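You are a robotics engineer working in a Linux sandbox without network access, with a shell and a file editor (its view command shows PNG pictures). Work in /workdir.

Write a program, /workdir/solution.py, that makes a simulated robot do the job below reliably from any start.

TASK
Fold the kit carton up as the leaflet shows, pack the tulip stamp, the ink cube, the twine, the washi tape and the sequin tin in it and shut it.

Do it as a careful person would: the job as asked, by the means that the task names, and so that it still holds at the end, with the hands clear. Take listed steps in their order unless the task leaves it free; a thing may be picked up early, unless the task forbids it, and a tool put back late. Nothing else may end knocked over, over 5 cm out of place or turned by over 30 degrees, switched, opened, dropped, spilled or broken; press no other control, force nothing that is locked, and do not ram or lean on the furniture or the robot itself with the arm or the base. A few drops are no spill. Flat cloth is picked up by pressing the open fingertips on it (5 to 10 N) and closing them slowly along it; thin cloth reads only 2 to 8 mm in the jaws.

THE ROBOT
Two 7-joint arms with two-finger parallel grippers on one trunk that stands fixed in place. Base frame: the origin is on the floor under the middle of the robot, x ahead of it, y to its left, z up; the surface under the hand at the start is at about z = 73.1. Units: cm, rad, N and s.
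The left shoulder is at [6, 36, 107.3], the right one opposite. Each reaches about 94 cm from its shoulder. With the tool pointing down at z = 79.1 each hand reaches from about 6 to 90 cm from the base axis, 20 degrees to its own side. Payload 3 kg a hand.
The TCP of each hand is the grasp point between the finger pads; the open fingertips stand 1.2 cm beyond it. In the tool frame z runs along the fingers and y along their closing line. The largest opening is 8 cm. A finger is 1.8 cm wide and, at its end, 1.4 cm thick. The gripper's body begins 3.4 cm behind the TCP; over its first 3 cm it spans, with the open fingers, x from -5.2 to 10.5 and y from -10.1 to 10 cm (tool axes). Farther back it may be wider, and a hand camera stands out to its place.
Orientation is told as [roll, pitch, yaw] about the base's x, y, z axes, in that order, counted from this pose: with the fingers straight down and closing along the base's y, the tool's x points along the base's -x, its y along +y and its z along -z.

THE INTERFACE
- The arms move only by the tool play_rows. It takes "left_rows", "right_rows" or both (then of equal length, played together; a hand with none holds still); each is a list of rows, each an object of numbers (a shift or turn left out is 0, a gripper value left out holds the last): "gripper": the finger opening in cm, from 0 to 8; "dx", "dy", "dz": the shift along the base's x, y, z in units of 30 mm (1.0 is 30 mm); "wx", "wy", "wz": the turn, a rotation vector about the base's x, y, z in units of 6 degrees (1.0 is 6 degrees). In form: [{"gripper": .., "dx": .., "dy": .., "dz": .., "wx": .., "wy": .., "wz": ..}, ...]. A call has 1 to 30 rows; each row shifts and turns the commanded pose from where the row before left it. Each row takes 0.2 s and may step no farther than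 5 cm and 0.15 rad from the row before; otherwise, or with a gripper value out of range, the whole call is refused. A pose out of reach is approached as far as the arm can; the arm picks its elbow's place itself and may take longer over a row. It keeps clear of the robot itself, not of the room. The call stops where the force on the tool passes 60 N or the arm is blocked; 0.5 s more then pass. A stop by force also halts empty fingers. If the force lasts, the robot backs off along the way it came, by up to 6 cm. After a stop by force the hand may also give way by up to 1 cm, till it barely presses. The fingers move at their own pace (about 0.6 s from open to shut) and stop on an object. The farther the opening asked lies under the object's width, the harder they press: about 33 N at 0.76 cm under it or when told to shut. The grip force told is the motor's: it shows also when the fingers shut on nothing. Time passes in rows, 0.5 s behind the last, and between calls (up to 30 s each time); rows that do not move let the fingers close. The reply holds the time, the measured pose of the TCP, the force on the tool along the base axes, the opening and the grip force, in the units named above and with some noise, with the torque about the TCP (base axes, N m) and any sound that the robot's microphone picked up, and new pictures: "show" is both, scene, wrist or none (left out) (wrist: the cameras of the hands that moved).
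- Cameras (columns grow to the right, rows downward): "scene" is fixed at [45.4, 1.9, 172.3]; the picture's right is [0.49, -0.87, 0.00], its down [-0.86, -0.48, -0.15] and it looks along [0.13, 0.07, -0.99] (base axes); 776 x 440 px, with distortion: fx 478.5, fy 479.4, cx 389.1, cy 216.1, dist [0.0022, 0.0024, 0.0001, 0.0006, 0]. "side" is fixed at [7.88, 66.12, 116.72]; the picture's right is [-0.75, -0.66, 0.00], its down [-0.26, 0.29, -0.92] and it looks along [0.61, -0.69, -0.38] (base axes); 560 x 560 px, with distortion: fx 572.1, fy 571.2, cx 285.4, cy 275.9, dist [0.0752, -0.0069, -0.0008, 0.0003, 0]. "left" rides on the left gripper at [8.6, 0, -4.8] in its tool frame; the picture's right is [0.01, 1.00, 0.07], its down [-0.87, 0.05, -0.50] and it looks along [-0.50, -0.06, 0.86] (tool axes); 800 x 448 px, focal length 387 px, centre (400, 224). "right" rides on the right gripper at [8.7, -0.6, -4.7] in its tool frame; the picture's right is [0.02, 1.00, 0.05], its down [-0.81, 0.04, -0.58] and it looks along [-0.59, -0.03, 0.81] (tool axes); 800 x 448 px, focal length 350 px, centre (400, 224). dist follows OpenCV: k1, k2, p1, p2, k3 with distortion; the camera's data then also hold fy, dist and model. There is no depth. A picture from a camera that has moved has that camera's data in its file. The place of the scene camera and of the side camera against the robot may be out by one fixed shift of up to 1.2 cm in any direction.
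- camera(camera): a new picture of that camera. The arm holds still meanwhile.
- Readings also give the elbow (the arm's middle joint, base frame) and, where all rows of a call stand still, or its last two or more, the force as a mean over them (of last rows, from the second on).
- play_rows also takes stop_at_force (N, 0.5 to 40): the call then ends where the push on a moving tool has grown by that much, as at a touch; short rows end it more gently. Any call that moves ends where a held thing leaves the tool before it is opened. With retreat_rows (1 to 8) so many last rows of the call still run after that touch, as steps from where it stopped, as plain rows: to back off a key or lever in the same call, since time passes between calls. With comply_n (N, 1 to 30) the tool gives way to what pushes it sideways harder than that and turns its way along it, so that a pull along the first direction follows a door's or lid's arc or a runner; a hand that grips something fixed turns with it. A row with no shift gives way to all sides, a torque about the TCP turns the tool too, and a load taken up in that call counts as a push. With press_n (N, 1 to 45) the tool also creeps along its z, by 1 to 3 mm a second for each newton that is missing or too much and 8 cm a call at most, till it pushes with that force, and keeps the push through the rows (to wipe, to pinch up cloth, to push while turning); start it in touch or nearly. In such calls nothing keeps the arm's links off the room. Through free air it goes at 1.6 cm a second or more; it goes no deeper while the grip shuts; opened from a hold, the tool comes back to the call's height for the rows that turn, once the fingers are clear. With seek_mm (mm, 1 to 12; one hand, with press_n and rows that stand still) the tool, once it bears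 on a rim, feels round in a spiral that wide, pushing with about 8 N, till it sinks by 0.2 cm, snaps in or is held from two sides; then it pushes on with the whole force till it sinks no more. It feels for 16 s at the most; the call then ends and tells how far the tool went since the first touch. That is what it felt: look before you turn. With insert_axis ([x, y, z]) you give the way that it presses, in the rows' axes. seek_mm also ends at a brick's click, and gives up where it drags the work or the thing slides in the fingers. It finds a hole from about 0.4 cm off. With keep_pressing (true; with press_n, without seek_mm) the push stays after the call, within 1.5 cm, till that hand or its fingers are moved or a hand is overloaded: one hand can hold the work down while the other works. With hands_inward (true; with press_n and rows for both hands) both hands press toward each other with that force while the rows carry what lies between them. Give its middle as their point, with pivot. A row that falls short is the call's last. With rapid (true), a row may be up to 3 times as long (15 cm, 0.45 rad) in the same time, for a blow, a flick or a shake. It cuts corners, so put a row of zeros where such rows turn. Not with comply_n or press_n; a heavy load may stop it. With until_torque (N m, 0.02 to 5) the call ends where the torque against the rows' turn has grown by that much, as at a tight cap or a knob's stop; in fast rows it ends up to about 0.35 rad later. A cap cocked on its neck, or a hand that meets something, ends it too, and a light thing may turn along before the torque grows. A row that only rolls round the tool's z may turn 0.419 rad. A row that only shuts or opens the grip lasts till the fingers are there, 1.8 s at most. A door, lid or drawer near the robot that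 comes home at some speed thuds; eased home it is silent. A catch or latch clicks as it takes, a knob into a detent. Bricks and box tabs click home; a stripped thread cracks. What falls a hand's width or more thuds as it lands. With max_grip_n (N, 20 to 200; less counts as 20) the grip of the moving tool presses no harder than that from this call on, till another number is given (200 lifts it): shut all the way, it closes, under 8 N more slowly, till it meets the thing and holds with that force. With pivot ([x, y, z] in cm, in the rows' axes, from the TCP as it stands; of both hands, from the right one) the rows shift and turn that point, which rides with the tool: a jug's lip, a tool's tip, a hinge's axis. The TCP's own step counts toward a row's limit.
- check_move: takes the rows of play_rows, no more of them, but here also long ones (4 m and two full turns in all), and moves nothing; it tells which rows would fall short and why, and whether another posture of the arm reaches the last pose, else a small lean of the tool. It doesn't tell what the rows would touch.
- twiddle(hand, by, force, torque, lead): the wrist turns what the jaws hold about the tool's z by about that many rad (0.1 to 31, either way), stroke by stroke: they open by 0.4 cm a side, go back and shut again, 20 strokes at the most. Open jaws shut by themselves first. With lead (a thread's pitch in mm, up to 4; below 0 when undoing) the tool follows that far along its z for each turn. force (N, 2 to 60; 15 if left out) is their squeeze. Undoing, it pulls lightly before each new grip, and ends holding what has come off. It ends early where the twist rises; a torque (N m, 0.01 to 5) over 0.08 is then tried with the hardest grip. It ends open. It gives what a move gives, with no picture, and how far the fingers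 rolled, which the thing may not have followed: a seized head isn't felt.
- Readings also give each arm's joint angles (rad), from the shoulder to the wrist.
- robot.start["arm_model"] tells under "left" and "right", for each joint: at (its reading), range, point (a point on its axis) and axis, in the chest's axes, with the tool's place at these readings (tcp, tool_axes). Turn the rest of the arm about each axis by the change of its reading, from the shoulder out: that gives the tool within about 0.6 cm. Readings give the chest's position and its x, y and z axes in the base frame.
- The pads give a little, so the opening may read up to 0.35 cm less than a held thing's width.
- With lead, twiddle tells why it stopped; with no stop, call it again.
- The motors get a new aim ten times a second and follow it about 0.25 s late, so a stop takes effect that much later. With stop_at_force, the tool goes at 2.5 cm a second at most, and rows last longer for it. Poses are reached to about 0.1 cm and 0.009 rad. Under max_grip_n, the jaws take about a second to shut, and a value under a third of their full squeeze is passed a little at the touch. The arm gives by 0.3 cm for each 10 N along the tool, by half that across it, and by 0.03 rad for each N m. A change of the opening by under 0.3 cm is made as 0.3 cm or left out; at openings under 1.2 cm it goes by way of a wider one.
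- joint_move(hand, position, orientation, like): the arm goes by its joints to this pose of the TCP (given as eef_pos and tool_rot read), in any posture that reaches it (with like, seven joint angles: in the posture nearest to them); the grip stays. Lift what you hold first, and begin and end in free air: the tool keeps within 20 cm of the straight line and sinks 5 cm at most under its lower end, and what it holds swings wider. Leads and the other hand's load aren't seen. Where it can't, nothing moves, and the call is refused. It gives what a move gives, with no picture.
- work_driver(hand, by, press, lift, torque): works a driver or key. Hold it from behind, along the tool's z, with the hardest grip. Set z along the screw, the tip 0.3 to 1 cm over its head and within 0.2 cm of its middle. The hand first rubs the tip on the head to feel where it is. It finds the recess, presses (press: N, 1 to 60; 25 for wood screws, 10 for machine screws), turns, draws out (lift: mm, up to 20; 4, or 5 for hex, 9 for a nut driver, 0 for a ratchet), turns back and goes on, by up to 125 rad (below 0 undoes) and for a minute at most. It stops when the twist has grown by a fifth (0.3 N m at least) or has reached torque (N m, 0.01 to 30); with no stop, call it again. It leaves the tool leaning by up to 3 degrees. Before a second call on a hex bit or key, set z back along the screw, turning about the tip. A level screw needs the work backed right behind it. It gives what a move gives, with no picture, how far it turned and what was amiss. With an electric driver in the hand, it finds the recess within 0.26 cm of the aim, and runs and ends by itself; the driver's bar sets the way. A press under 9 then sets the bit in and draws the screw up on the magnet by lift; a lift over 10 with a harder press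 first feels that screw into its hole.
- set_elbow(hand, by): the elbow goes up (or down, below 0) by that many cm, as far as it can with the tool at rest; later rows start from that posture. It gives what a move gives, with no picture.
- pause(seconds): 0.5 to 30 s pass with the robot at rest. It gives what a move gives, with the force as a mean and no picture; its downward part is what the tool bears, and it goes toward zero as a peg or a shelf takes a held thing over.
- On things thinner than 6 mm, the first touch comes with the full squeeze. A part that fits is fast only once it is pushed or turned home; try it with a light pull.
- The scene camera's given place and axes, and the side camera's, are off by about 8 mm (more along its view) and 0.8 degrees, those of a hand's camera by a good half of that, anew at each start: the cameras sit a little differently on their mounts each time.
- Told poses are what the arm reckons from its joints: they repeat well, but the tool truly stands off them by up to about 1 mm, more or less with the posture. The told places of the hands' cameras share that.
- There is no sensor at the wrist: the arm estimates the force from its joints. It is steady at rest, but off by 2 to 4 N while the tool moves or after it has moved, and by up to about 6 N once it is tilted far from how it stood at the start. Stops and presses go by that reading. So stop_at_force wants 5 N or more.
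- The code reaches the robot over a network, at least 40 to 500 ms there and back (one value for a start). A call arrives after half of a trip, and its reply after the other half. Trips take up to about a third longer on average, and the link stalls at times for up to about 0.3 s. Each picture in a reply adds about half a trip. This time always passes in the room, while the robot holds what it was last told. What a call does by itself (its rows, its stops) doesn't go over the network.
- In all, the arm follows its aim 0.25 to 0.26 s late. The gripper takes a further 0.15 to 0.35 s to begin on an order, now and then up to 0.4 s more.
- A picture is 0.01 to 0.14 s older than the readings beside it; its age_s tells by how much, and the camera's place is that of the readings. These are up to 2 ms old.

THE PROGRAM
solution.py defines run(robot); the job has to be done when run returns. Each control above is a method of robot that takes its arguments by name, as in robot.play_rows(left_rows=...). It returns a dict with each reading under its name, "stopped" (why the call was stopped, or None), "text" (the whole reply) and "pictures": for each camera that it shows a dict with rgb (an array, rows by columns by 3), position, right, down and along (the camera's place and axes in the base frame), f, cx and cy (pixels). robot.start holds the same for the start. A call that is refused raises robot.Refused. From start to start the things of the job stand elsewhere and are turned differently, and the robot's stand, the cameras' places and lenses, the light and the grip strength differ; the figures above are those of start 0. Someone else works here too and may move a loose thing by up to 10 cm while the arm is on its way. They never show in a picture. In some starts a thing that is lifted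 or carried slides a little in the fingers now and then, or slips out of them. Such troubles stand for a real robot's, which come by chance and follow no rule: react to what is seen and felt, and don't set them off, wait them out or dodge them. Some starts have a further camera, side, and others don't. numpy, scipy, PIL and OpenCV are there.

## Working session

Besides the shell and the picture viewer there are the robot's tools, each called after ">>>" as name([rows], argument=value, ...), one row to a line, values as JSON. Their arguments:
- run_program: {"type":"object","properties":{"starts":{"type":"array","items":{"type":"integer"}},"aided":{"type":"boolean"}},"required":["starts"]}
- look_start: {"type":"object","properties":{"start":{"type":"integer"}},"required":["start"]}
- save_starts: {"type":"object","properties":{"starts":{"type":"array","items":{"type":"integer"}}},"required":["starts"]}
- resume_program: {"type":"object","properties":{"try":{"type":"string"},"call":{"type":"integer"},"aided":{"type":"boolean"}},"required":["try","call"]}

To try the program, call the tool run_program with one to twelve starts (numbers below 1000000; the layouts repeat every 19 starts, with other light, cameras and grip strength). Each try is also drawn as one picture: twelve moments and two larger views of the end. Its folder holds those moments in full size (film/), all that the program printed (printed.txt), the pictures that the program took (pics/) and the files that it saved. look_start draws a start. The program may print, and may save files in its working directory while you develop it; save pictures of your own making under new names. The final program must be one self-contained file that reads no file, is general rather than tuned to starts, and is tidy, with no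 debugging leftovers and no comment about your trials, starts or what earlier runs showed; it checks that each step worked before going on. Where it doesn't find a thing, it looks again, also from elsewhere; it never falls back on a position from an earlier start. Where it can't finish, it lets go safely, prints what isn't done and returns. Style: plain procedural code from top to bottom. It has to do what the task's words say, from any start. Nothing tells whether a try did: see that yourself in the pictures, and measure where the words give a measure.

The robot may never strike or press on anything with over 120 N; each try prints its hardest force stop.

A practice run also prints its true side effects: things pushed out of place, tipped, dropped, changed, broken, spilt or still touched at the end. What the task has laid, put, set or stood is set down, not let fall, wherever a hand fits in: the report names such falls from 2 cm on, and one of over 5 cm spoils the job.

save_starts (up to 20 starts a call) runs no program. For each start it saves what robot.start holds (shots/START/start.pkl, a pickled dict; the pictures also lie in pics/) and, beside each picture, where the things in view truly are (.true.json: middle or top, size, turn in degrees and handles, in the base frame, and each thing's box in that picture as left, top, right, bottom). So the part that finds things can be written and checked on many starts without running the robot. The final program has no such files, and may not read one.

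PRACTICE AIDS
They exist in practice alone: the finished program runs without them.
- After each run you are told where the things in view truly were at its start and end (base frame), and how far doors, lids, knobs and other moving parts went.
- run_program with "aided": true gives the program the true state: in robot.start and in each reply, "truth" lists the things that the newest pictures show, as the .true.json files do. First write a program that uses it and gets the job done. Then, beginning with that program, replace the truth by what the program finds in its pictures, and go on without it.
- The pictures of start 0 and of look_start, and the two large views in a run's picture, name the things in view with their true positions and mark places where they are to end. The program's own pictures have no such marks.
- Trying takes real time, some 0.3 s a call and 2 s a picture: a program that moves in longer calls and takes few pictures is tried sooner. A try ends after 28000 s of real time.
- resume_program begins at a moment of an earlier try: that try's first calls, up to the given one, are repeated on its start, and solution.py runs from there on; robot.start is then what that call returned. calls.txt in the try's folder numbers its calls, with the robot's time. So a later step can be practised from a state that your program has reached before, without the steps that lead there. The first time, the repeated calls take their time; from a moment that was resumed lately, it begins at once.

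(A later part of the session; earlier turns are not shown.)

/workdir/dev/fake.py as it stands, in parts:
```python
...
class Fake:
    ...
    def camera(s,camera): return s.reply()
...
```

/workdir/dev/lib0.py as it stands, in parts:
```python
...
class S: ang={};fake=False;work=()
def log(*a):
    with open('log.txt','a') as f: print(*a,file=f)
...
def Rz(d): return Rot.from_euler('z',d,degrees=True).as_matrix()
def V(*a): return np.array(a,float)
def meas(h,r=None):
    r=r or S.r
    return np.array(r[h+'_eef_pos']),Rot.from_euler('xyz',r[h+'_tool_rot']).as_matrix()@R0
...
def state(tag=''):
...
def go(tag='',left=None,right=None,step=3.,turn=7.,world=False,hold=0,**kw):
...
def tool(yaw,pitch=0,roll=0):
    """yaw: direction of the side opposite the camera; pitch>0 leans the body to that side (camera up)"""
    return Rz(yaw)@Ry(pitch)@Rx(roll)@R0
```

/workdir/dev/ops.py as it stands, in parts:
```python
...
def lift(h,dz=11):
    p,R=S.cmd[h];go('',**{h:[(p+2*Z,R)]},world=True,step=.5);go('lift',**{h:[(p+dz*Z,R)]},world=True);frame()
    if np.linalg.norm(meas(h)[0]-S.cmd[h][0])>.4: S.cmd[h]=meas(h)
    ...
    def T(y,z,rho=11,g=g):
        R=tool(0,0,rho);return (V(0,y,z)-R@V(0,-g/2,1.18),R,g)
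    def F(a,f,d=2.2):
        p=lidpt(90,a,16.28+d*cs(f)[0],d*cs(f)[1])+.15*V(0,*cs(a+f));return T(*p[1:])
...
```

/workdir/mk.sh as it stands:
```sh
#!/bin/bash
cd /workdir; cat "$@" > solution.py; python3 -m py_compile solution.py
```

```bash
cd /workdir && cat > dev/e10.py <<'E'
import pickle
def main(robot):
    out=[]
    def keep(tag,r):
        for k,p in r['pictures'].items(): out.append((tag,k,p,r.get('truth')))
    mount={}
    for h in('left','right'):
        p,R=meas(h);c=robot.start['pictures'][h];mount[h]=(R.T@(c['position']-p),R.T@c['along'])
    park={'left':(V(40,52,106),tool(0),0),'right':(V(40,-52,106),tool(0),0)}
    go('park',left=[park['left']],right=[park['right']],world=True,step=4)
    keep('scene',robot.camera(camera='scene'))
    mid=S.o+S.F@V(0,7.3,0)
    def view(h,R,at,d): return (at-R@(mount[h][0]+d*mount[h][1]),R,8)
    for h,s in(('left',1),('right',-1)):
        vs=[view(h,tool(0,10),V(74,mid[1]+s*16,73),40),view(h,tool(0,25),mid+V(0,s*8,0),42),view(h,tool(90,10),mid,30),view(h,tool(0,10),mid+V(0,s*8,0),22)]
        for i,v in enumerate(vs):
            keep(f'v{i}',go(f'v{i}',**{h:[v]},world=True,step=4,hold=2,show='wrist'))
            log('err',np.round(meas(h)[0]-v[0],1),S.r[h+'_joint angles'])
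        go('',**{h:[(V(0,0,3.2),S.F.T@tool(0),0)]},hold=2)
        go('touch',**{h:[(V(0,0,0),S.F.T@tool(0),0)]},step=.15,stop_at_force=8)
        go('',**{h:[(V(0,0,15),S.F.T@tool(0),8)]})
        go('',**{h:[park[h]]},world=True,step=4)
    pickle.dump((out,S.truth),open('survey.pkl','wb'))
    R=S.F.T@tool(0)
    go('',left=[(V(0,7.3,15),R,8),(V(0,7.3,2.5),R,8)],hold=1);go('press',left=[(V(0,7.3,1.1),R,8)],step=.3,hold=1)
    go('drag',left=[(V(-3,5.3,1.1),Rz(-10*np.sign(S.yaw))@R,8)],step=.5,turn=2,hold=1);lift('left');state('done')
E
./mk.sh dev/lib0.py dev/ops.py dev/e10.py
```

```text
(no output)
```

>>> run_program(starts=[38,39,40,41,42,43,44,45,46,47], aided=true)

```text
start 38: the program ran to its end; ended at 64 s after 23 calls; force stops 0; side effects: none; picture: runs/042_start38/film.png
truly, at the start (base frame, cm): kit carton middle [57.8, 1.0, 73.3], turned -15.0 degrees; tulip stamp middle [80.3, -19.2, 74.1], turned 31.0 degrees; kit carton inside top [57.8, 1.2, 73.4], turned -15.0 degrees; ink cube middle [83.8, 30.2, 74.0], turned -174.0 degrees; twine middle [68.0, 35.2, 74.4], turned -81.0 degrees; washi tape middle [76.5, 0.9, 74.1], turned 75.0 degrees; sequin tin middle [74.4, 20.3, 74.3], turned -117.0 degrees; model window wall middle [72.2, -33.1, 79.4], turned -4.0 degrees; kit carton right front ear middle [65.3, -12.5, 73.3], turned to 0.0 degrees (shut 90.0, open 0.0); kit carton left lid wing middle [54.0, 25.0, 73.3], turned to 0.0 degrees (shut 90.0, open 0.0); kit carton lid flap middle [65.9, 32.2, 73.3], turned to -0.0 degrees (shut 90.0, open 0.0); kit carton inner wall middle [53.5, -15.4, 73.3], turned to 0.0 degrees (shut 90.0, open 0.0); kit carton wall top middle [54.2, -12.6, 73.3], turned to 0.0 degrees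 (shut 90.0, open 0.0); kit carton front wall middle [54.9, -9.8, 73.3], turned to -0.0 degrees (shut 90.0, open 0.0); model tulip middle [61.7, -37.6, 76.7], turned -94.0 degrees; kit carton lid middle [63.3, 22.3, 73.3], turned to 0.0 degrees (shut 90.0, open 0.0)
truly, at the end (base frame, cm): kit carton middle [55.4, 0.0, 73.3], turned -10.0 degrees; tulip stamp middle [80.3, -19.2, 74.1], turned 31.0 degrees; kit carton inside top [55.5, 0.1, 73.4], turned -10.0 degrees; ink cube middle [83.8, 30.2, 74.0], turned -174.0 degrees; twine middle [66.7, 35.6, 74.2], turned -102.0 degrees; washi tape middle [76.5, 0.9, 74.1], turned 75.0 degrees; sequin tin middle [70.6, 20.4, 74.3], turned -113.0 degrees; kit carton back wall middle [57.4, 11.0, 73.3], turned to -0.0 degrees (shut 90.0, open 0.0); kit carton left back ear middle [46.9, 12.9, 73.3], turned to 0.0 degrees (shut 90.0, open 0.0); kit carton right back ear middle [67.9, 9.1, 73.3], turned to 0.0 degrees (shut 90.0, open 0.0); kit carton left side middle [44.9, 1.9, 73.3], turned to 0.0 degrees (shut 90.0, open 0.0); kit carton right side middle [66.0, -1.9, 73.3], turned to 0.0 degrees (shut 90.0, open 0.0); kit carton lid middle [59.3, 21.6, 73.3], turned to 0.0 degrees (shut 90.0, open 0.0); kit carton left lid wing middle [49.9, 23.6, 73.3], turned to 0.0 degrees (shut 90.0, open 0.0); kit carton right lid wing middle [68.9, 20.2, 73.3], turned to 0.0 degrees (shut 90.0, open 0.0); kit carton front wall middle [53.4, -11.1, 73.3], turned to 0.0 degrees (shut 90.0, open 0.0)
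truly, parts that move: kit carton right front ear turns from 90 (shut) to 0 (open) degrees: 0 at the start, 0 to 0 on the way, 0 at the end; kit carton left lid wing turns from 90 (shut) to 0 (open) degrees: 0 at the start, 0 to 0 on the way, 0 at the end; kit carton lid flap turns from 90 (shut) to 0 (open) degrees: -0 at the start, -0 to -0 on the way, -0 at the end; kit carton inner wall turns from 90 (shut) to 0 (open) degrees: 0 at the start, 0 to 0 on the way, -0 at the end; kit carton wall top turns from 90 (shut) to 0 (open) degrees: 0 at the start, 0 to 0 on the way, -0 at the end; kit carton front wall turns from 90 (shut) to 0 (open) degrees: -0 at the start, -0 to -0 on the way, 0 at the end; kit carton lid turns from 90 (shut) to 0 (open) degrees: 0 at the start, 0 to 0 on the way, 0 at the end; kit carton right lid wing turns from 90 (shut) to 0 (open) degrees: -0 at the start, -0 to -0 on the way, 0 at the end

start 39: the program ran to its end; ended at 64 s after 23 calls; force stops 0; side effects: none; picture: runs/042_start39/film.png
truly, at the start (base frame, cm): kit carton middle [62.2, -19.7, 72.1], turned 13.0 degrees; tulip stamp middle [77.9, 14.4, 73.0], turned 2.0 degrees; kit carton inside top [62.1, -19.6, 72.3], turned 13.0 degrees; ink cube middle [81.2, 9.1, 73.0], turned -80.0 degrees; twine middle [84.5, -4.1, 73.0], turned 84.0 degrees; washi tape middle [70.5, 22.1, 73.0], turned -152.0 degrees; sequin tin middle [81.3, -21.0, 72.9], turned 105.0 degrees; kit carton left side middle [51.7, -22.0, 72.1], turned to -0.0 degrees (shut 90.0, open 0.0); kit carton left back ear middle [49.3, -11.1, 72.1], turned to 0.0 degrees (shut 90.0, open 0.0); kit carton left front ear middle [54.2, -33.0, 72.1], turned to -0.0 degrees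 (shut 90.0, open 0.0); kit carton back wall middle [59.7, -8.8, 72.1], turned to -0.0 degrees (shut 90.0, open 0.0); kit carton left lid wing middle [47.9, -0.1, 72.1], turned to 0.0 degrees (shut 90.0, open 0.0); kit carton front wall middle [64.6, -30.7, 72.1], turned to -0.0 degrees (shut 90.0, open 0.0); kit carton wall top middle [65.2, -33.5, 72.1], turned to -0.0 degrees (shut 90.0, open 0.0); kit carton lid middle [57.4, 1.7, 72.1], turned to 0.0 degrees (shut 90.0, open 0.0); kit carton lid flap middle [55.2, 11.7, 72.1], turned to 0.0 degrees (shut 90.0, open 0.0)
truly, at the end (base frame, cm): kit carton middle [59.1, -22.4, 72.2], turned 4.0 degrees; tulip stamp middle [77.9, 14.4, 73.0], turned 2.0 degrees; kit carton inside top [59.1, -22.2, 72.3], turned 4.0 degrees; ink cube middle [81.2, 9.1, 73.0], turned -80.0 degrees; twine middle [84.5, -4.1, 73.0], turned 84.0 degrees; washi tape middle [70.5, 22.1, 73.0], turned -152.0 degrees; sequin tin middle [81.3, -21.0, 72.9], turned 105.0 degrees; kit carton back wall middle [58.2, -11.2, 72.1], turned to -0.0 degrees (shut 90.0, open 0.0); kit carton left back ear middle [47.5, -12.1, 72.2], turned to 0.0 degrees (shut 90.0, open 0.0); kit carton right back ear middle [68.9, -10.4, 72.2], turned to 0.0 degrees (shut 90.0, open 0.0); kit carton left side middle [48.4, -23.2, 72.2], turned to 0.0 degrees (shut 90.0, open 0.0); kit carton right side middle [69.8, -21.6, 72.2], turned to 0.0 degrees (shut 90.0, open 0.0); kit carton lid middle [57.4, -0.5, 72.1], turned to 0.0 degrees (shut 90.0, open 0.0); kit carton left lid wing middle [47.7, -1.0, 72.2], turned to 0.0 degrees (shut 90.0, open 0.0); kit carton right lid wing middle [67.0, 0.5, 72.2], turned to 0.0 degrees (shut 90.0, open 0.0); kit carton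 front wall middle [59.9, -33.6, 72.2], turned to 0.0 degrees (shut 90.0, open 0.0)
truly, parts that move: kit carton left side turns from 90 (shut) to 0 (open) degrees: -0 at the start, -0 to -0 on the way, 0 at the end; kit carton left back ear turns from 90 (shut) to 0 (open) degrees: 0 at the start, 0 to 0 on the way, 0 at the end; kit carton left front ear turns from 90 (shut) to 0 (open) degrees: -0 at the start, -0 to -0 on the way, 0 at the end; kit carton back wall turns from 90 (shut) to 0 (open) degrees: -0 at the start, -0 to -0 on the way, -0 at the end; kit carton left lid wing turns from 90 (shut) to 0 (open) degrees: 0 at the start, 0 to 0 on the way, 0 at the end; kit carton front wall turns from 90 (shut) to 0 (open) degrees: -0 at the start, -0 to -0 on the way, 0 at the end; kit carton wall top turns from 90 (shut) to 0 (open) degrees: -0 at the start, -0 to -0 on the way, -0 at the end; kit carton lid turns from 90 (shut) to 0 (open) degrees: 0 at the start, 0 to 0 on the way, 0 at the end

start 40: the program ran to its end; ended at 65 s after 23 calls; force stops 0; side effects: none; picture: runs/042_start40/film.png
truly, at the start (base frame, cm): kit carton middle [51.3, -2.3, 73.1], turned -19.0 degrees; tulip stamp middle [73.5, 17.1, 74.1], turned -160.0 degrees; kit carton inside top [51.4, -2.1, 73.3], turned -19.0 degrees; ink cube middle [67.3, -32.7, 73.9], turned 95.0 degrees; twine middle [71.8, 8.2, 73.9], turned -176.0 degrees; washi tape middle [74.2, -10.6, 73.8], turned 41.0 degrees; sequin tin middle [83.4, 19.0, 73.8], turned -121.0 degrees; kit carton inner wall middle [45.7, -18.3, 73.1], turned to -0.0 degrees (shut 90.0, open 0.0); kit carton wall top middle [46.6, -15.6, 73.1], turned to -0.0 degrees (shut 90.0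, open 0.0); kit carton front wall middle [47.6, -12.9, 73.1], turned to 0.0 degrees (shut 90.0, open 0.0); kit carton right front ear middle [57.7, -16.5, 73.1], turned to -0.0 degrees (shut 90.0, open 0.0); kit carton left lid wing middle [49.6, 21.9, 73.1], turned to 0.0 degrees (shut 90.0, open 0.0); kit carton left back ear middle [45.0, 11.8, 73.1], turned to 0.0 degrees (shut 90.0, open 0.0); kit carton lid middle [58.6, 18.4, 73.1], turned to -0.0 degrees (shut 90.0, open 0.0); kit carton left front ear middle [37.5, -9.3, 73.1], turned to -0.0 degrees (shut 90.0, open 0.0); kit carton back wall middle [55.1, 8.3, 73.1], turned to 0.0 degrees (shut 90.0, open 0.0)
truly, at the end (base frame, cm): kit carton middle [49.3, -3.0, 73.1], turned -18.0 degrees; tulip stamp middle [73.3, 17.0, 74.0], turned -157.0 degrees; kit carton inside top [49.3, -2.8, 73.3], turned -18.0 degrees; ink cube middle [67.3, -32.7, 73.9], turned 95.0 degrees; twine middle [71.8, 8.2, 73.9], turned -176.0 degrees; washi tape middle [74.2, -10.6, 73.8], turned 41.0 degrees; sequin tin middle [83.4, 19.0, 73.8], turned -121.0 degrees; kit carton back wall middle [52.7, 7.7, 73.1], turned to -0.0 degrees (shut 90.0, open 0.0); kit carton left back ear middle [42.5, 11.0, 73.1], turned to 0.0 degrees (shut 90.0, open 0.0); kit carton left side middle [39.1, 0.3, 73.1], turned to 0.0 degrees (shut 90.0, open 0.0); kit carton right back ear middle [62.9, 4.4, 73.1], turned to 0.0 degrees (shut 90.0, open 0.0); kit carton right side middle [59.5, -6.3, 73.1], turned to 0.0 degrees (shut 90.0, open 0.0); kit carton lid middle [56.0, 17.9, 73.1], turned to 0.0 degrees (shut 90.0, open 0.0); kit carton left lid wing middle [46.9, 21.2, 73.1], turned to 0.0 degrees (shut 90.0, open 0.0); kit carton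 front wall middle [45.8, -13.7, 73.1], turned to 0.0 degrees (shut 90.0, open 0.0); kit carton right lid wing middle [65.3, 15.2, 73.1], turned to 0.0 degrees (shut 90.0, open 0.0)
truly, parts that move: kit carton inner wall turns from 90 (shut) to 0 (open) degrees: -0 at the start, -0 to -0 on the way, -0 at the end; kit carton wall top turns from 90 (shut) to 0 (open) degrees: -0 at the start, -0 to -0 on the way, -0 at the end; kit carton front wall turns from 90 (shut) to 0 (open) degrees: 0 at the start, 0 to 0 on the way, 0 at the end; kit carton right front ear turns from 90 (shut) to 0 (open) degrees: -0 at the start, -0 to -0 on the way, -0 at the end; kit carton left lid wing turns from 90 (shut) to 0 (open) degrees: 0 at the start, 0 to 0 on the way, 0 at the end; kit carton left back ear turns from 90 (shut) to 0 (open) degrees: 0 at the start, 0 to 0 on the way, 0 at the end; kit carton lid turns from 90 (shut) to 0 (open) degrees: -0 at the start, -0 to -0 on the way, 0 at the end; kit carton left front ear turns from 90 (shut) to 0 (open) degrees: -0 at the start, -0 to -0 on the way, 0 at the end

start 41: the program ran to its end; ended at 61 s after 23 calls; force stops 0; side effects: none; picture: runs/042_start41/film.png
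truly, at the start (base frame, cm): kit carton middle [52.2, 5.3, 72.6], turned 34.0 degrees; tulip stamp middle [75.9, -4.9, 73.4], turned -139.0 degrees; kit carton inside top [52.1, 5.5, 72.7], turned 34.0 degrees; ink cube middle [72.2, -26.0, 73.4], turned -66.0 degrees; twine middle [65.0, -19.2, 73.4], turned -146.0 degrees; washi tape middle [75.8, 11.5, 73.4], turned 99.0 degrees; sequin tin middle [77.9, 19.6, 73.3], turned 152.0 degrees; kit carton left front ear middle [49.5, -10.0, 72.6], turned to 0.0 degrees (shut 90.0, open 0.0); model tulip middle [52.9, -45.7, 75.9], turned -100.0 degrees; model window wall middle [63.6, -42.4, 78.6], turned -10.0 degrees; kit carton right back ear middle [55.0, 20.6, 72.6], turned to -0.0 degrees (shut 90.0, open 0.0); kit carton inner wall middle [61.6, -8.8, 72.6], turned to 0.0 degrees (shut 90.0, open 0.0); kit carton right side middle [61.2, 11.3, 72.6], turned to -0.0 degrees (shut 90.0, open 0.0); kit carton wall top middle [60.0, -6.4, 72.6], turned to 0.0 degrees (shut 90.0, open 0.0); kit carton back wall middle [46.0, 14.7, 72.6], turned to -0.1 degrees (shut 90.0, open 0.0); kit carton front wall middle [58.4, -4.0, 72.6], turned to 0.0 degrees (shut 90.0, open 0.0)
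truly, at the end (base frame, cm): kit carton middle [51.1, 3.1, 72.6], turned 30.0 degrees; tulip stamp middle [75.9, -4.9, 73.4], turned -139.0 degrees; kit carton inside top [51.0, 3.2, 72.7], turned 30.0 degrees; ink cube middle [72.2, -26.0, 73.4], turned -66.0 degrees; twine middle [65.0, -19.2, 73.4], turned -146.0 degrees; washi tape middle [75.8, 11.5, 73.4], turned 99.0 degrees; sequin tin middle [77.9, 19.6, 73.3], turned 152.0 degrees; kit carton back wall middle [45.4, 12.8, 72.6], turned to -0.0 degrees (shut 90.0, open 0.0); kit carton left back ear middle [36.2, 7.4, 72.6], turned to 0.1 degrees (shut 90.0, open 0.0); kit carton left side middle [41.8, -2.3, 72.6], turned to 0.0 degrees (shut 90.0, open 0.0); kit carton right back ear middle [54.7, 18.1, 72.6], turned to 0.0 degrees (shut 90.0, open 0.0); kit carton right side middle [60.3, 8.5, 72.6], turned to 0.0 degrees (shut 90.0, open 0.0); kit carton lid middle [40.0, 22.0, 72.6], turned to 0.0 degrees (shut 90.0, open 0.0); kit carton front wall middle [56.7, -6.6, 72.6], turned to 0.0 degrees (shut 90.0, open 0.0); kit carton left lid wing middle [31.5, 17.4, 72.6], turned to -0.0 degrees (shut 90.0, open 0.0); kit carton right lid wing middle [48.2, 27.2, 72.6], turned to 0.0 degrees (shut 90.0, open 0.0)
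truly, parts that move: kit carton left front ear turns from 90 (shut) to 0 (open) degrees: 0 at the start, 0 to 0 on the way, 0 at the end; kit carton right back ear turns from 90 (shut) to 0 (open) degrees: -0 at the start, -0 to -0 on the way, 0 at the end; kit carton inner wall turns from 90 (shut) to 0 (open) degrees: 0 at the start, 0 to 0 on the way, -0 at the end; kit carton right side turns from 90 (shut) to 0 (open) degrees: -0 at the start, -0 to -0 on the way, 0 at the end; kit carton wall top turns from 90 (shut) to 0 (open) degrees: 0 at the start, 0 to 0 on the way, 0 at the end; kit carton back wall turns from 90 (shut) to 0 (open) degrees: -0.1 at the start, -0.1 to 0 on the way, -0 at the end; kit carton front wall turns from 90 (shut) to 0 (open) degrees: 0 at the start, 0 to 0 on the way, 0 at the end; kit carton lid flap turns from 90 (shut) to 0 (open) degrees: -0 at the start, -0 to -0 on the way, -0 at the end

start 42: the program ran to its end; ended at 66 s after 23 calls; force stops 0; side effects: none; picture: runs/042_start42/film.png
truly, at the start (base frame, cm): kit carton middle [53.5, -10.4, 72.2], turned -5.0 degrees; tulip stamp middle [76.8, -11.5, 73.0], turned 150.0 degrees; kit carton inside top [53.5, -10.3, 72.3], turned -5.0 degrees; ink cube middle [73.0, -0.6, 73.0], turned 44.0 degrees; twine middle [77.5, 3.8, 73.1], turned -100.0 degrees; washi tape middle [75.9, 19.1, 73.0], turned -51.0 degrees; sequin tin middle [71.8, -19.1, 72.9], turned -71.0 degrees; kit carton lid middle [55.5, 11.4, 72.2], turned to 0.0 degrees (shut 90.0, open 0.0); kit carton lid flap middle [56.4, 21.6, 72.2], turned to 0.0 degrees (shut 90.0, open 0.0); kit carton right lid wing middle [65.1, 10.9, 72.2], turned to 0.0 degrees (shut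 90.0, open 0.0); kit carton left lid wing middle [45.8, 12.6, 72.2], turned to 0.0 degrees (shut 90.0, open 0.0); kit carton back wall middle [54.5, 0.8, 72.2], turned to -0.0 degrees (shut 90.0, open 0.0); kit carton right back ear middle [65.1, -0.3, 72.2], turned to 0.0 degrees (shut 90.0, open 0.0); model window wall middle [56.4, -45.0, 78.4], turned 44.0 degrees; kit carton left back ear middle [43.8, 1.7, 72.2], turned to 0.0 degrees (shut 90.0, open 0.0); kit carton inner wall middle [51.9, -27.3, 72.2], turned to -0.0 degrees (shut 90.0, open 0.0)
truly, at the end (base frame, cm): kit carton middle [51.4, -11.6, 72.2], turned -2.0 degrees; tulip stamp middle [76.8, -11.5, 73.0], turned 150.0 degrees; kit carton inside top [51.4, -11.5, 72.4], turned -2.0 degrees; ink cube middle [73.0, -0.6, 73.0], turned 44.0 degrees; twine middle [77.5, 3.8, 73.1], turned -100.0 degrees; washi tape middle [75.9, 19.1, 73.0], turned -51.0 degrees; sequin tin middle [71.8, -19.1, 72.9], turned -71.0 degrees; kit carton back wall middle [51.8, -0.4, 72.2], turned to -0.0 degrees (shut 90.0, open 0.0); kit carton left back ear middle [41.1, -0.1, 72.2], turned to 0.0 degrees (shut 90.0, open 0.0); kit carton left side middle [40.7, -11.3, 72.2], turned to 0.0 degrees (shut 90.0, open 0.0); kit carton right back ear middle [62.4, -0.8, 72.2], turned to 0.0 degrees (shut 90.0, open 0.0); kit carton right side middle [62.1, -12.0, 72.2], turned to 0.0 degrees (shut 90.0, open 0.0); kit carton lid middle [52.1, 10.3, 72.2], turned to 0.0 degrees (shut 90.0, open 0.0); kit carton left lid wing middle [42.4, 10.9, 72.2], turned to 0.0 degrees (shut 90.0, open 0.0); kit carton front wall middle [51.1, -22.9, 72.2], turned to 0.0 degrees (shut 90.0, open 0.0); kit carton right lid wing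 middle [61.8, 10.3, 72.2], turned to 0.0 degrees (shut 90.0, open 0.0)
truly, parts that move: kit carton lid turns from 90 (shut) to 0 (open) degrees: 0 at the start, 0 to 0 on the way, 0 at the end; kit carton lid flap turns from 90 (shut) to 0 (open) degrees: 0 at the start, 0 to 0 on the way, 0 at the end; kit carton right lid wing turns from 90 (shut) to 0 (open) degrees: 0 at the start, 0 to 0 on the way, 0 at the end; kit carton left lid wing turns from 90 (shut) to 0 (open) degrees: 0 at the start, 0 to 0 on the way, 0 at the end; kit carton back wall turns from 90 (shut) to 0 (open) degrees: -0 at the start, -0 to -0 on the way, -0 at the end; kit carton right back ear turns from 90 (shut) to 0 (open) degrees: 0 at the start, 0 to 0 on the way, 0 at the end; kit carton left back ear turns from 90 (shut) to 0 (open) degrees: 0 at the start, 0 to 0 on the way, 0 at the end; kit carton inner wall turns from 90 (shut) to 0 (open) degrees: -0 at the start, -0 to -0 on the way, -0 at the end

start 43: the program ran to its end; ended at 67 s after 23 calls; force stops 0; side effects: none; picture: runs/042_start43/film.png
truly, at the start (base frame, cm): kit carton middle [53.2, 5.5, 72.4], turned -42.0 degrees; tulip stamp middle [75.3, 21.4, 73.6], turned -104.0 degrees; kit carton inside top [53.3, 5.6, 72.6], turned -42.0 degrees; ink cube middle [71.6, -13.4, 73.3], turned 124.0 degrees; twine middle [69.3, -24.9, 73.3], turned -5.0 degrees; washi tape middle [73.8, -4.4, 73.3], turned -161.0 degrees; sequin tin middle [77.0, 7.1, 73.2], turned 88.0 degrees; model window wall middle [54.9, -43.2, 78.7], turned -9.0 degrees; model clock wall middle [57.5, -49.2, 78.7], turned -9.0 degrees; kit carton left back ear middle [52.7, 20.9, 72.4], turned to 0.0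 degrees (shut 90.0, open 0.0); wall rack middle [52.1, -45.3, 73.6], turned -99.0 degrees; kit carton left lid wing middle [60.9, 28.5, 72.4], turned to 0.0 degrees (shut 90.0, open 0.0); kit carton right front ear middle [53.6, -10.0, 72.4], turned to 0.0 degrees (shut 90.0, open 0.0); kit carton back wall middle [60.7, 13.8, 72.4], turned to -0.0 degrees (shut 90.0, open 0.0); kit carton lid middle [67.9, 21.8, 72.4], turned to 0.0 degrees (shut 90.0, open 0.0); kit carton left side middle [45.2, 12.7, 72.4], turned to -0.0 degrees (shut 90.0, open 0.0)
truly, at the end (base frame, cm): kit carton middle [50.7, 5.4, 72.5], turned -37.0 degrees; tulip stamp middle [71.4, 23.1, 73.6], turned -99.0 degrees; kit carton inside top [50.8, 5.5, 72.6], turned -37.0 degrees; ink cube middle [71.6, -13.4, 73.3], turned 124.0 degrees; twine middle [69.3, -24.9, 73.3], turned -5.0 degrees; washi tape middle [73.8, -4.4, 73.3], turned -161.0 degrees; sequin tin middle [77.0, 7.1, 73.2], turned 88.0 degrees; kit carton back wall middle [57.4, 14.3, 72.5], turned to -0.0 degrees (shut 90.0, open 0.0); kit carton left back ear middle [48.9, 20.7, 72.5], turned to 0.0 degrees (shut 90.0, open 0.0); kit carton right back ear middle [65.9, 7.9, 72.5], turned to 0.0 degrees (shut 90.0, open 0.0); kit carton left side middle [42.1, 11.8, 72.5], turned to 0.0 degrees (shut 90.0, open 0.0); kit carton right side middle [59.2, -1.1, 72.5], turned to 0.0 degrees (shut 90.0, open 0.0); kit carton lid middle [63.9, 22.9, 72.4], turned to 0.0 degrees (shut 90.0, open 0.0); kit carton left lid wing middle [56.3, 29.0, 72.5], turned to 0.0 degrees (shut 90.0, open 0.0); kit carton right lid wing middle [71.8, 17.3, 72.5], turned to 0.0 degrees (shut 90.0, open 0.0); kit carton front wall middle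 [43.9, -3.6, 72.5], turned to 0.0 degrees (shut 90.0, open 0.0)
truly, parts that move: kit carton left back ear turns from 90 (shut) to 0 (open) degrees: 0 at the start, 0 to 0 on the way, 0 at the end; kit carton left lid wing turns from 90 (shut) to 0 (open) degrees: 0 at the start, 0 to 0 on the way, 0 at the end; kit carton right front ear turns from 90 (shut) to 0 (open) degrees: 0 at the start, 0 to 0 on the way, 0 at the end; kit carton back wall turns from 90 (shut) to 0 (open) degrees: -0 at the start, -0 to -0 on the way, -0 at the end; kit carton lid turns from 90 (shut) to 0 (open) degrees: 0 at the start, 0 to 0 on the way, 0 at the end; kit carton left side turns from 90 (shut) to 0 (open) degrees: -0 at the start, -0 to -0 on the way, 0 at the end; kit carton lid flap turns from 90 (shut) to 0 (open) degrees: 0 at the start, 0 to 0 on the way, 0 at the end; kit carton right lid wing turns from 90 (shut) to 0 (open) degrees: 0 at the start, 0 to 0 on the way, 0 at the end

start 44: the program ran to its end; ended at 68 s after 23 calls; force stops 0; side effects: none; picture: runs/042_start44/film.png
truly, at the start (base frame, cm): kit carton middle [47.5, -15.3, 73.5], turned 38.0 degrees; tulip stamp middle [65.5, 16.3, 74.3], turned -113.0 degrees; kit carton inside top [47.4, -15.2, 73.6], turned 38.0 degrees; ink cube middle [63.5, 4.2, 74.3], turned 173.0 degrees; twine middle [70.9, -6.5, 74.3], turned -26.0 degrees; washi tape middle [70.4, -19.1, 74.2], turned -13.0 degrees; sequin tin middle [74.4, 27.9, 74.2], turned -40.0 degrees; model window wall middle [50.3, -41.0, 79.6], turned 12.0 degrees; kit carton left front ear middle [46.0, -30.8, 73.5], turned to -0.0 degrees (shut 90.0, open 0.0); kit carton front wall middle [54.4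, -24.2, 73.5], turned to -0.0 degrees (shut 90.0, open 0.0); kit carton wall top middle [56.2, -26.5, 73.5], turned to -0.0 degrees (shut 90.0, open 0.0); kit carton inner wall middle [58.0, -28.7, 73.5], turned to -0.0 degrees (shut 90.0, open 0.0); kit carton left side middle [39.1, -21.9, 73.5], turned to 0.0 degrees (shut 90.0, open 0.0); model clock wall middle [54.7, -45.5, 79.6], turned 12.0 degrees; kit carton right front ear middle [62.9, -17.7, 73.5], turned to -0.0 degrees (shut 90.0, open 0.0); wall rack middle [48.4, -43.9, 74.6], turned -78.0 degrees
truly, at the end (base frame, cm): kit carton middle [47.3, -15.8, 73.5], turned 37.0 degrees; tulip stamp middle [65.5, 16.3, 74.3], turned -113.0 degrees; kit carton inside top [47.2, -15.7, 73.6], turned 37.0 degrees; ink cube middle [63.5, 4.2, 74.3], turned 173.0 degrees; twine middle [70.9, -6.5, 74.3], turned -26.0 degrees; washi tape middle [70.4, -19.1, 74.2], turned -13.0 degrees; sequin tin middle [74.4, 27.9, 74.2], turned -40.0 degrees; kit carton back wall middle [40.5, -6.9, 73.5], turned to 0.0 degrees (shut 90.0, open 0.0); kit carton left side middle [38.7, -22.3, 73.5], turned to 0.0 degrees (shut 90.0, open 0.0); kit carton left back ear middle [32.0, -13.4, 73.5], turned to 0.0 degrees (shut 90.0, open 0.0); kit carton right side middle [55.8, -9.4, 73.5], turned to 0.0 degrees (shut 90.0, open 0.0); kit carton right back ear middle [49.1, -0.5, 73.5], turned to 0.1 degrees (shut 90.0, open 0.0); kit carton lid middle [34.0, 1.7, 73.5], turned to -0.0 degrees (shut 90.0, open 0.0); kit carton front wall middle [54.1, -24.8, 73.5], turned to 0.0 degrees (shut 90.0, open 0.0); kit carton left lid wing middle [26.1, -3.9, 73.5], turned to 0.0 degrees (shut 90.0, open 0.0); kit carton left front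 ear middle [45.6, -31.3, 73.5], turned to 0.0 degrees (shut 90.0, open 0.0)
truly, parts that move: kit carton left front ear turns from 90 (shut) to 0 (open) degrees: -0 at the start, -0 to -0 on the way, 0 at the end; kit carton front wall turns from 90 (shut) to 0 (open) degrees: -0 at the start, -0 to -0 on the way, 0 at the end; kit carton wall top turns from 90 (shut) to 0 (open) degrees: -0 at the start, -0 to -0 on the way, 0 at the end; kit carton inner wall turns from 90 (shut) to 0 (open) degrees: -0 at the start, -0 to -0 on the way, 0 at the end; kit carton left side turns from 90 (shut) to 0 (open) degrees: 0 at the start, 0 to 0 on the way, 0 at the end; kit carton right front ear turns from 90 (shut) to 0 (open) degrees: -0 at the start, -0 to -0 on the way, -0 at the end; kit carton right back ear turns from 90 (shut) to 0 (open) degrees: 0 at the start, 0 to 0.1 on the way, 0.1 at the end; kit carton right lid wing turns from 90 (shut) to 0 (open) degrees: 0 at the start, 0 to 0 on the way, 0 at the end

start 45: the program ran to its end; ended at 65 s after 23 calls; force stops 0; side effects: none; picture: runs/042_start45/film.png
truly, at the start (base frame, cm): kit carton middle [50.5, -9.0, 73.9], turned 36.0 degrees; tulip stamp middle [75.2, -22.4, 74.7], turned 22.0 degrees; kit carton inside top [50.5, -8.9, 74.0], turned 36.0 degrees; ink cube middle [71.9, -10.3, 74.7], turned -88.0 degrees; twine middle [75.8, 14.9, 74.7], turned -43.0 degrees; washi tape middle [67.8, 15.1, 74.7], turned 109.0 degrees; sequin tin middle [71.1, -4.8, 74.6], turned -96.0 degrees; kit carton inner wall middle [60.4, -22.8, 73.9], turned to -0.0 degrees (shut 90.0, open 0.0); kit carton wall top middle [58.8, -20.5, 73.9], turned to -0.0 degrees (shut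 90.0, open 0.0); kit carton left front ear middle [48.4, -24.4, 73.9], turned to -0.0 degrees (shut 90.0, open 0.0); kit carton front wall middle [57.1, -18.1, 73.9], turned to -0.0 degrees (shut 90.0, open 0.0); model window wall middle [67.4, -42.7, 80.0], turned -2.0 degrees; model tulip middle [57.0, -47.7, 77.3], turned -92.0 degrees; kit carton right front ear middle [65.8, -11.9, 73.9], turned to -0.0 degrees (shut 90.0, open 0.0); kit carton left side middle [41.8, -15.2, 73.9], turned to 0.0 degrees (shut 90.0, open 0.0); wall rack middle [64.9, -45.1, 75.0], turned -92.0 degrees
truly, at the end (base frame, cm): kit carton middle [49.7, -10.6, 73.9], turned 33.0 degrees; tulip stamp middle [75.2, -22.4, 74.7], turned 22.0 degrees; kit carton inside top [49.6, -10.5, 74.0], turned 33.0 degrees; ink cube middle [71.9, -10.3, 74.7], turned -88.0 degrees; twine middle [75.8, 14.9, 74.7], turned -43.0 degrees; washi tape middle [67.8, 15.1, 74.7], turned 109.0 degrees; sequin tin middle [71.1, -4.8, 74.6], turned -96.0 degrees; kit carton back wall middle [43.6, -1.2, 73.9], turned to -0.0 degrees (shut 90.0, open 0.0); kit carton left back ear middle [34.7, -7.0, 73.9], turned to 0.0 degrees (shut 90.0, open 0.0); kit carton left side middle [40.7, -16.4, 73.9], turned to 0.0 degrees (shut 90.0, open 0.0); kit carton right back ear middle [52.7, 4.6, 73.9], turned to 0.0 degrees (shut 90.0, open 0.0); kit carton right side middle [58.7, -4.8, 73.9], turned to 0.0 degrees (shut 90.0, open 0.0); kit carton lid middle [37.8, 7.8, 73.9], turned to 0.0 degrees (shut 90.0, open 0.0); kit carton front wall middle [55.8, -20.1, 73.9], turned to 0.0 degrees (shut 90.0, open 0.0); kit carton left lid wing middle [29.5, 2.8, 73.9], turned to -0.0 degrees (shut 90.0, open 0.0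); kit carton left front ear middle [46.8, -25.9, 73.9], turned to 0.0 degrees (shut 90.0, open 0.0)
truly, parts that move: kit carton inner wall turns from 90 (shut) to 0 (open) degrees: -0 at the start, -0 to -0 on the way, -0 at the end; kit carton wall top turns from 90 (shut) to 0 (open) degrees: -0 at the start, -0 to -0 on the way, -0 at the end; kit carton left front ear turns from 90 (shut) to 0 (open) degrees: -0 at the start, -0 to -0 on the way, 0 at the end; kit carton front wall turns from 90 (shut) to 0 (open) degrees: -0 at the start, -0 to -0 on the way, 0 at the end; kit carton right front ear turns from 90 (shut) to 0 (open) degrees: -0 at the start, -0 to -0 on the way, 0 at the end; kit carton left side turns from 90 (shut) to 0 (open) degrees: 0 at the start, 0 to 0 on the way, 0 at the end; kit carton right back ear turns from 90 (shut) to 0 (open) degrees: 0 at the start, 0 to 0 on the way, 0 at the end; kit carton right side turns from 90 (shut) to 0 (open) degrees: -0 at the start, -0 to -0 on the way, 0 at the end

start 46: the program ran to its end; ended at 63 s after 23 calls; force stops 0; side effects: none; picture: runs/042_start46/film.png
truly, at the start (base frame, cm): kit carton middle [55.6, -7.4, 74.1], turned -3.0 degrees; tulip stamp middle [64.7, 24.8, 75.2], turned 92.0 degrees; kit carton inside top [55.6, -7.2, 74.2], turned -3.0 degrees; ink cube middle [75.5, -5.6, 74.9], turned -165.0 degrees; twine middle [78.5, -13.1, 74.9], turned 49.0 degrees; washi tape middle [78.9, 8.7, 74.8], turned -41.0 degrees; sequin tin middle [86.8, -26.8, 74.9], turned -170.0 degrees; kit carton inner wall middle [54.7, -24.3, 74.1], turned to 0.0 degrees (shut 90.0, open 0.0); kit carton wall top middle [54.9, -21.5, 74.1], turned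 to 0.0 degrees (shut 90.0, open 0.0); kit carton front wall middle [55.0, -18.6, 74.1], turned to -0.0 degrees (shut 90.0, open 0.0); kit carton right front ear middle [65.7, -19.1, 74.1], turned to 0.0 degrees (shut 90.0, open 0.0); model window wall middle [71.7, -41.4, 80.1], turned 26.0 degrees; kit carton left front ear middle [44.3, -18.1, 74.1], turned to -0.0 degrees (shut 90.0, open 0.0); kit carton right side middle [66.3, -7.9, 74.1], turned to 0.0 degrees (shut 90.0, open 0.0); model clock wall middle [76.9, -44.7, 80.1], turned 26.0 degrees; kit carton lid flap middle [57.2, 24.8, 74.1], turned to -0.0 degrees (shut 90.0, open 0.0)
truly, at the end (base frame, cm): kit carton middle [55.6, -7.4, 74.1], turned -3.0 degrees; tulip stamp middle [64.7, 24.8, 75.2], turned 92.0 degrees; kit carton inside top [55.6, -7.2, 74.3], turned -3.0 degrees; ink cube middle [75.5, -5.6, 74.9], turned -165.0 degrees; twine middle [78.5, -13.1, 74.9], turned 49.0 degrees; washi tape middle [78.9, 8.7, 74.8], turned -41.0 degrees; sequin tin middle [86.8, -26.8, 74.9], turned -170.0 degrees; kit carton back wall middle [56.1, 3.8, 74.1], turned to -0.0 degrees (shut 90.0, open 0.0); kit carton left side middle [44.8, -6.8, 74.1], turned to 0.0 degrees (shut 90.0, open 0.0); kit carton left back ear middle [45.4, 4.3, 74.1], turned to 0.0 degrees (shut 90.0, open 0.0); kit carton right side middle [66.3, -7.9, 74.1], turned to 0.0 degrees (shut 90.0, open 0.0); kit carton right back ear middle [66.8, 3.3, 74.1], turned to 0.0 degrees (shut 90.0, open 0.0); kit carton front wall middle [55.0, -18.6, 74.1], turned to 0.0 degrees (shut 90.0, open 0.0); kit carton lid middle [56.6, 14.5, 74.1], turned to 0.0 degrees (shut 90.0, open 0.0); kit carton left lid wing middle [47.0,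 15.3, 74.1], turned to 0.0 degrees (shut 90.0, open 0.0); kit carton left front ear middle [44.3, -18.1, 74.1], turned to 0.0 degrees (shut 90.0, open 0.0)
truly, parts that move: kit carton inner wall turns from 90 (shut) to 0 (open) degrees: 0 at the start, 0 to 0 on the way, 0 at the end; kit carton wall top turns from 90 (shut) to 0 (open) degrees: 0 at the start, 0 to 0 on the way, 0 at the end; kit carton front wall turns from 90 (shut) to 0 (open) degrees: -0 at the start, -0 to -0 on the way, 0 at the end; kit carton right front ear turns from 90 (shut) to 0 (open) degrees: 0 at the start, 0 to 0 on the way, -0 at the end; kit carton left front ear turns from 90 (shut) to 0 (open) degrees: -0 at the start, -0 to -0 on the way, 0 at the end; kit carton right side turns from 90 (shut) to 0 (open) degrees: 0 at the start, 0 to 0 on the way, 0 at the end; kit carton lid flap turns from 90 (shut) to 0 (open) degrees: -0 at the start, -0 to -0 on the way, -0 at the end; kit carton right lid wing turns from 90 (shut) to 0 (open) degrees: 0 at the start, 0 to 0 on the way, 0 at the end

start 47: the program ran to its end; ended at 67 s after 23 calls; force stops 0; side effects: none; picture: runs/042_start47/film.png
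truly, at the start (base frame, cm): kit carton middle [60.9, -11.0, 72.8], turned 0.0 degrees; tulip stamp middle [89.4, 19.6, 73.7], turned 104.0 degrees; kit carton inside top [60.9, -10.9, 73.0], turned 0.0 degrees; ink cube middle [84.4, -5.1, 73.6], turned 10.0 degrees; twine middle [70.4, 25.3, 73.6], turned 79.0 degrees; washi tape middle [84.1, -31.5, 73.6], turned -56.0 degrees; sequin tin middle [79.7, 4.6, 73.6], turned 43.0 degrees; kit carton lid flap middle [61.2, 21.1, 72.8], turned to 0.0 degrees (shut 90.0, open 0.0); kit carton left lid wing middle [51.4, 11.3, 72.8], turned to 0.0 degrees (shut 90.0, open 0.0); kit carton lid middle [61.1, 10.9, 72.8], turned to 0.0 degrees (shut 90.0, open 0.0); kit carton left front ear middle [50.1, -22.2, 72.8], turned to -0.0 degrees (shut 90.0, open 0.0); kit carton left side middle [50.2, -10.9, 72.8], turned to -0.0 degrees (shut 90.0, open 0.0); kit carton front wall middle [60.8, -22.3, 72.8], turned to -0.0 degrees (shut 90.0, open 0.0); kit carton wall top middle [60.8, -25.1, 72.8], turned to -0.0 degrees (shut 90.0, open 0.0); kit carton inner wall middle [60.7, -28.0, 72.8], turned to -0.0 degrees (shut 90.0, open 0.0); kit carton right lid wing middle [70.8, 11.1, 72.8], turned to 0.0 degrees (shut 90.0, open 0.0)
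truly, at the end (base frame, cm): kit carton middle [58.4, -12.6, 72.8], turned 0.0 degrees; tulip stamp middle [89.4, 19.6, 73.7], turned 104.0 degrees; kit carton inside top [58.4, -12.4, 73.0], turned 0.0 degrees; ink cube middle [84.4, -5.1, 73.6], turned 10.0 degrees; twine middle [70.4, 25.3, 73.6], turned 79.0 degrees; washi tape middle [84.1, -31.5, 73.6], turned -56.0 degrees; sequin tin middle [79.7, 4.6, 73.6], turned 43.0 degrees; kit carton back wall middle [58.5, -1.4, 72.8], turned to -0.0 degrees (shut 90.0, open 0.0); kit carton left back ear middle [47.8, -1.4, 72.9], turned to 0.0 degrees (shut 90.0, open 0.0); kit carton right back ear middle [69.2, -1.5, 72.9], turned to 0.0 degrees (shut 90.0, open 0.0); kit carton left side middle [47.7, -12.6, 72.9], turned to 0.0 degrees (shut 90.0, open 0.0); kit carton right side middle [69.2, -12.6, 72.9], turned to 0.0 degrees (shut 90.0, open 0.0); kit carton lid middle [58.5, 9.3, 72.8], turned to 0.0 degrees (shut 90.0, open 0.0); kit carton left lid wing middle [48.8, 9.7, 72.9], turned to 0.0 degrees (shut 90.0, open 0.0); kit carton front wall middle [58.4, -23.8, 72.9], turned to 0.0 degrees (shut 90.0, open 0.0); kit carton right lid wing middle [68.2, 9.6, 72.9], turned to 0.0 degrees (shut 90.0, open 0.0)
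truly, parts that move: kit carton lid flap turns from 90 (shut) to 0 (open) degrees: 0 at the start, 0 to 0 on the way, 0 at the end; kit carton left lid wing turns from 90 (shut) to 0 (open) degrees: 0 at the start, 0 to 0 on the way, 0 at the end; kit carton lid turns from 90 (shut) to 0 (open) degrees: 0 at the start, 0 to 0 on the way, 0 at the end; kit carton left front ear turns from 90 (shut) to 0 (open) degrees: -0 at the start, -0 to -0 on the way, 0 at the end; kit carton left side turns from 90 (shut) to 0 (open) degrees: -0 at the start, -0 to -0 on the way, 0 at the end; kit carton front wall turns from 90 (shut) to 0 (open) degrees: -0 at the start, -0 to -0 on the way, 0 at the end; kit carton wall top turns from 90 (shut) to 0 (open) degrees: -0 at the start, -0 to -0 on the way, -0 at the end; kit carton inner wall turns from 90 (shut) to 0 (open) degrees: -0 at the start, -0 to -0 on the way, -0 at the end
```

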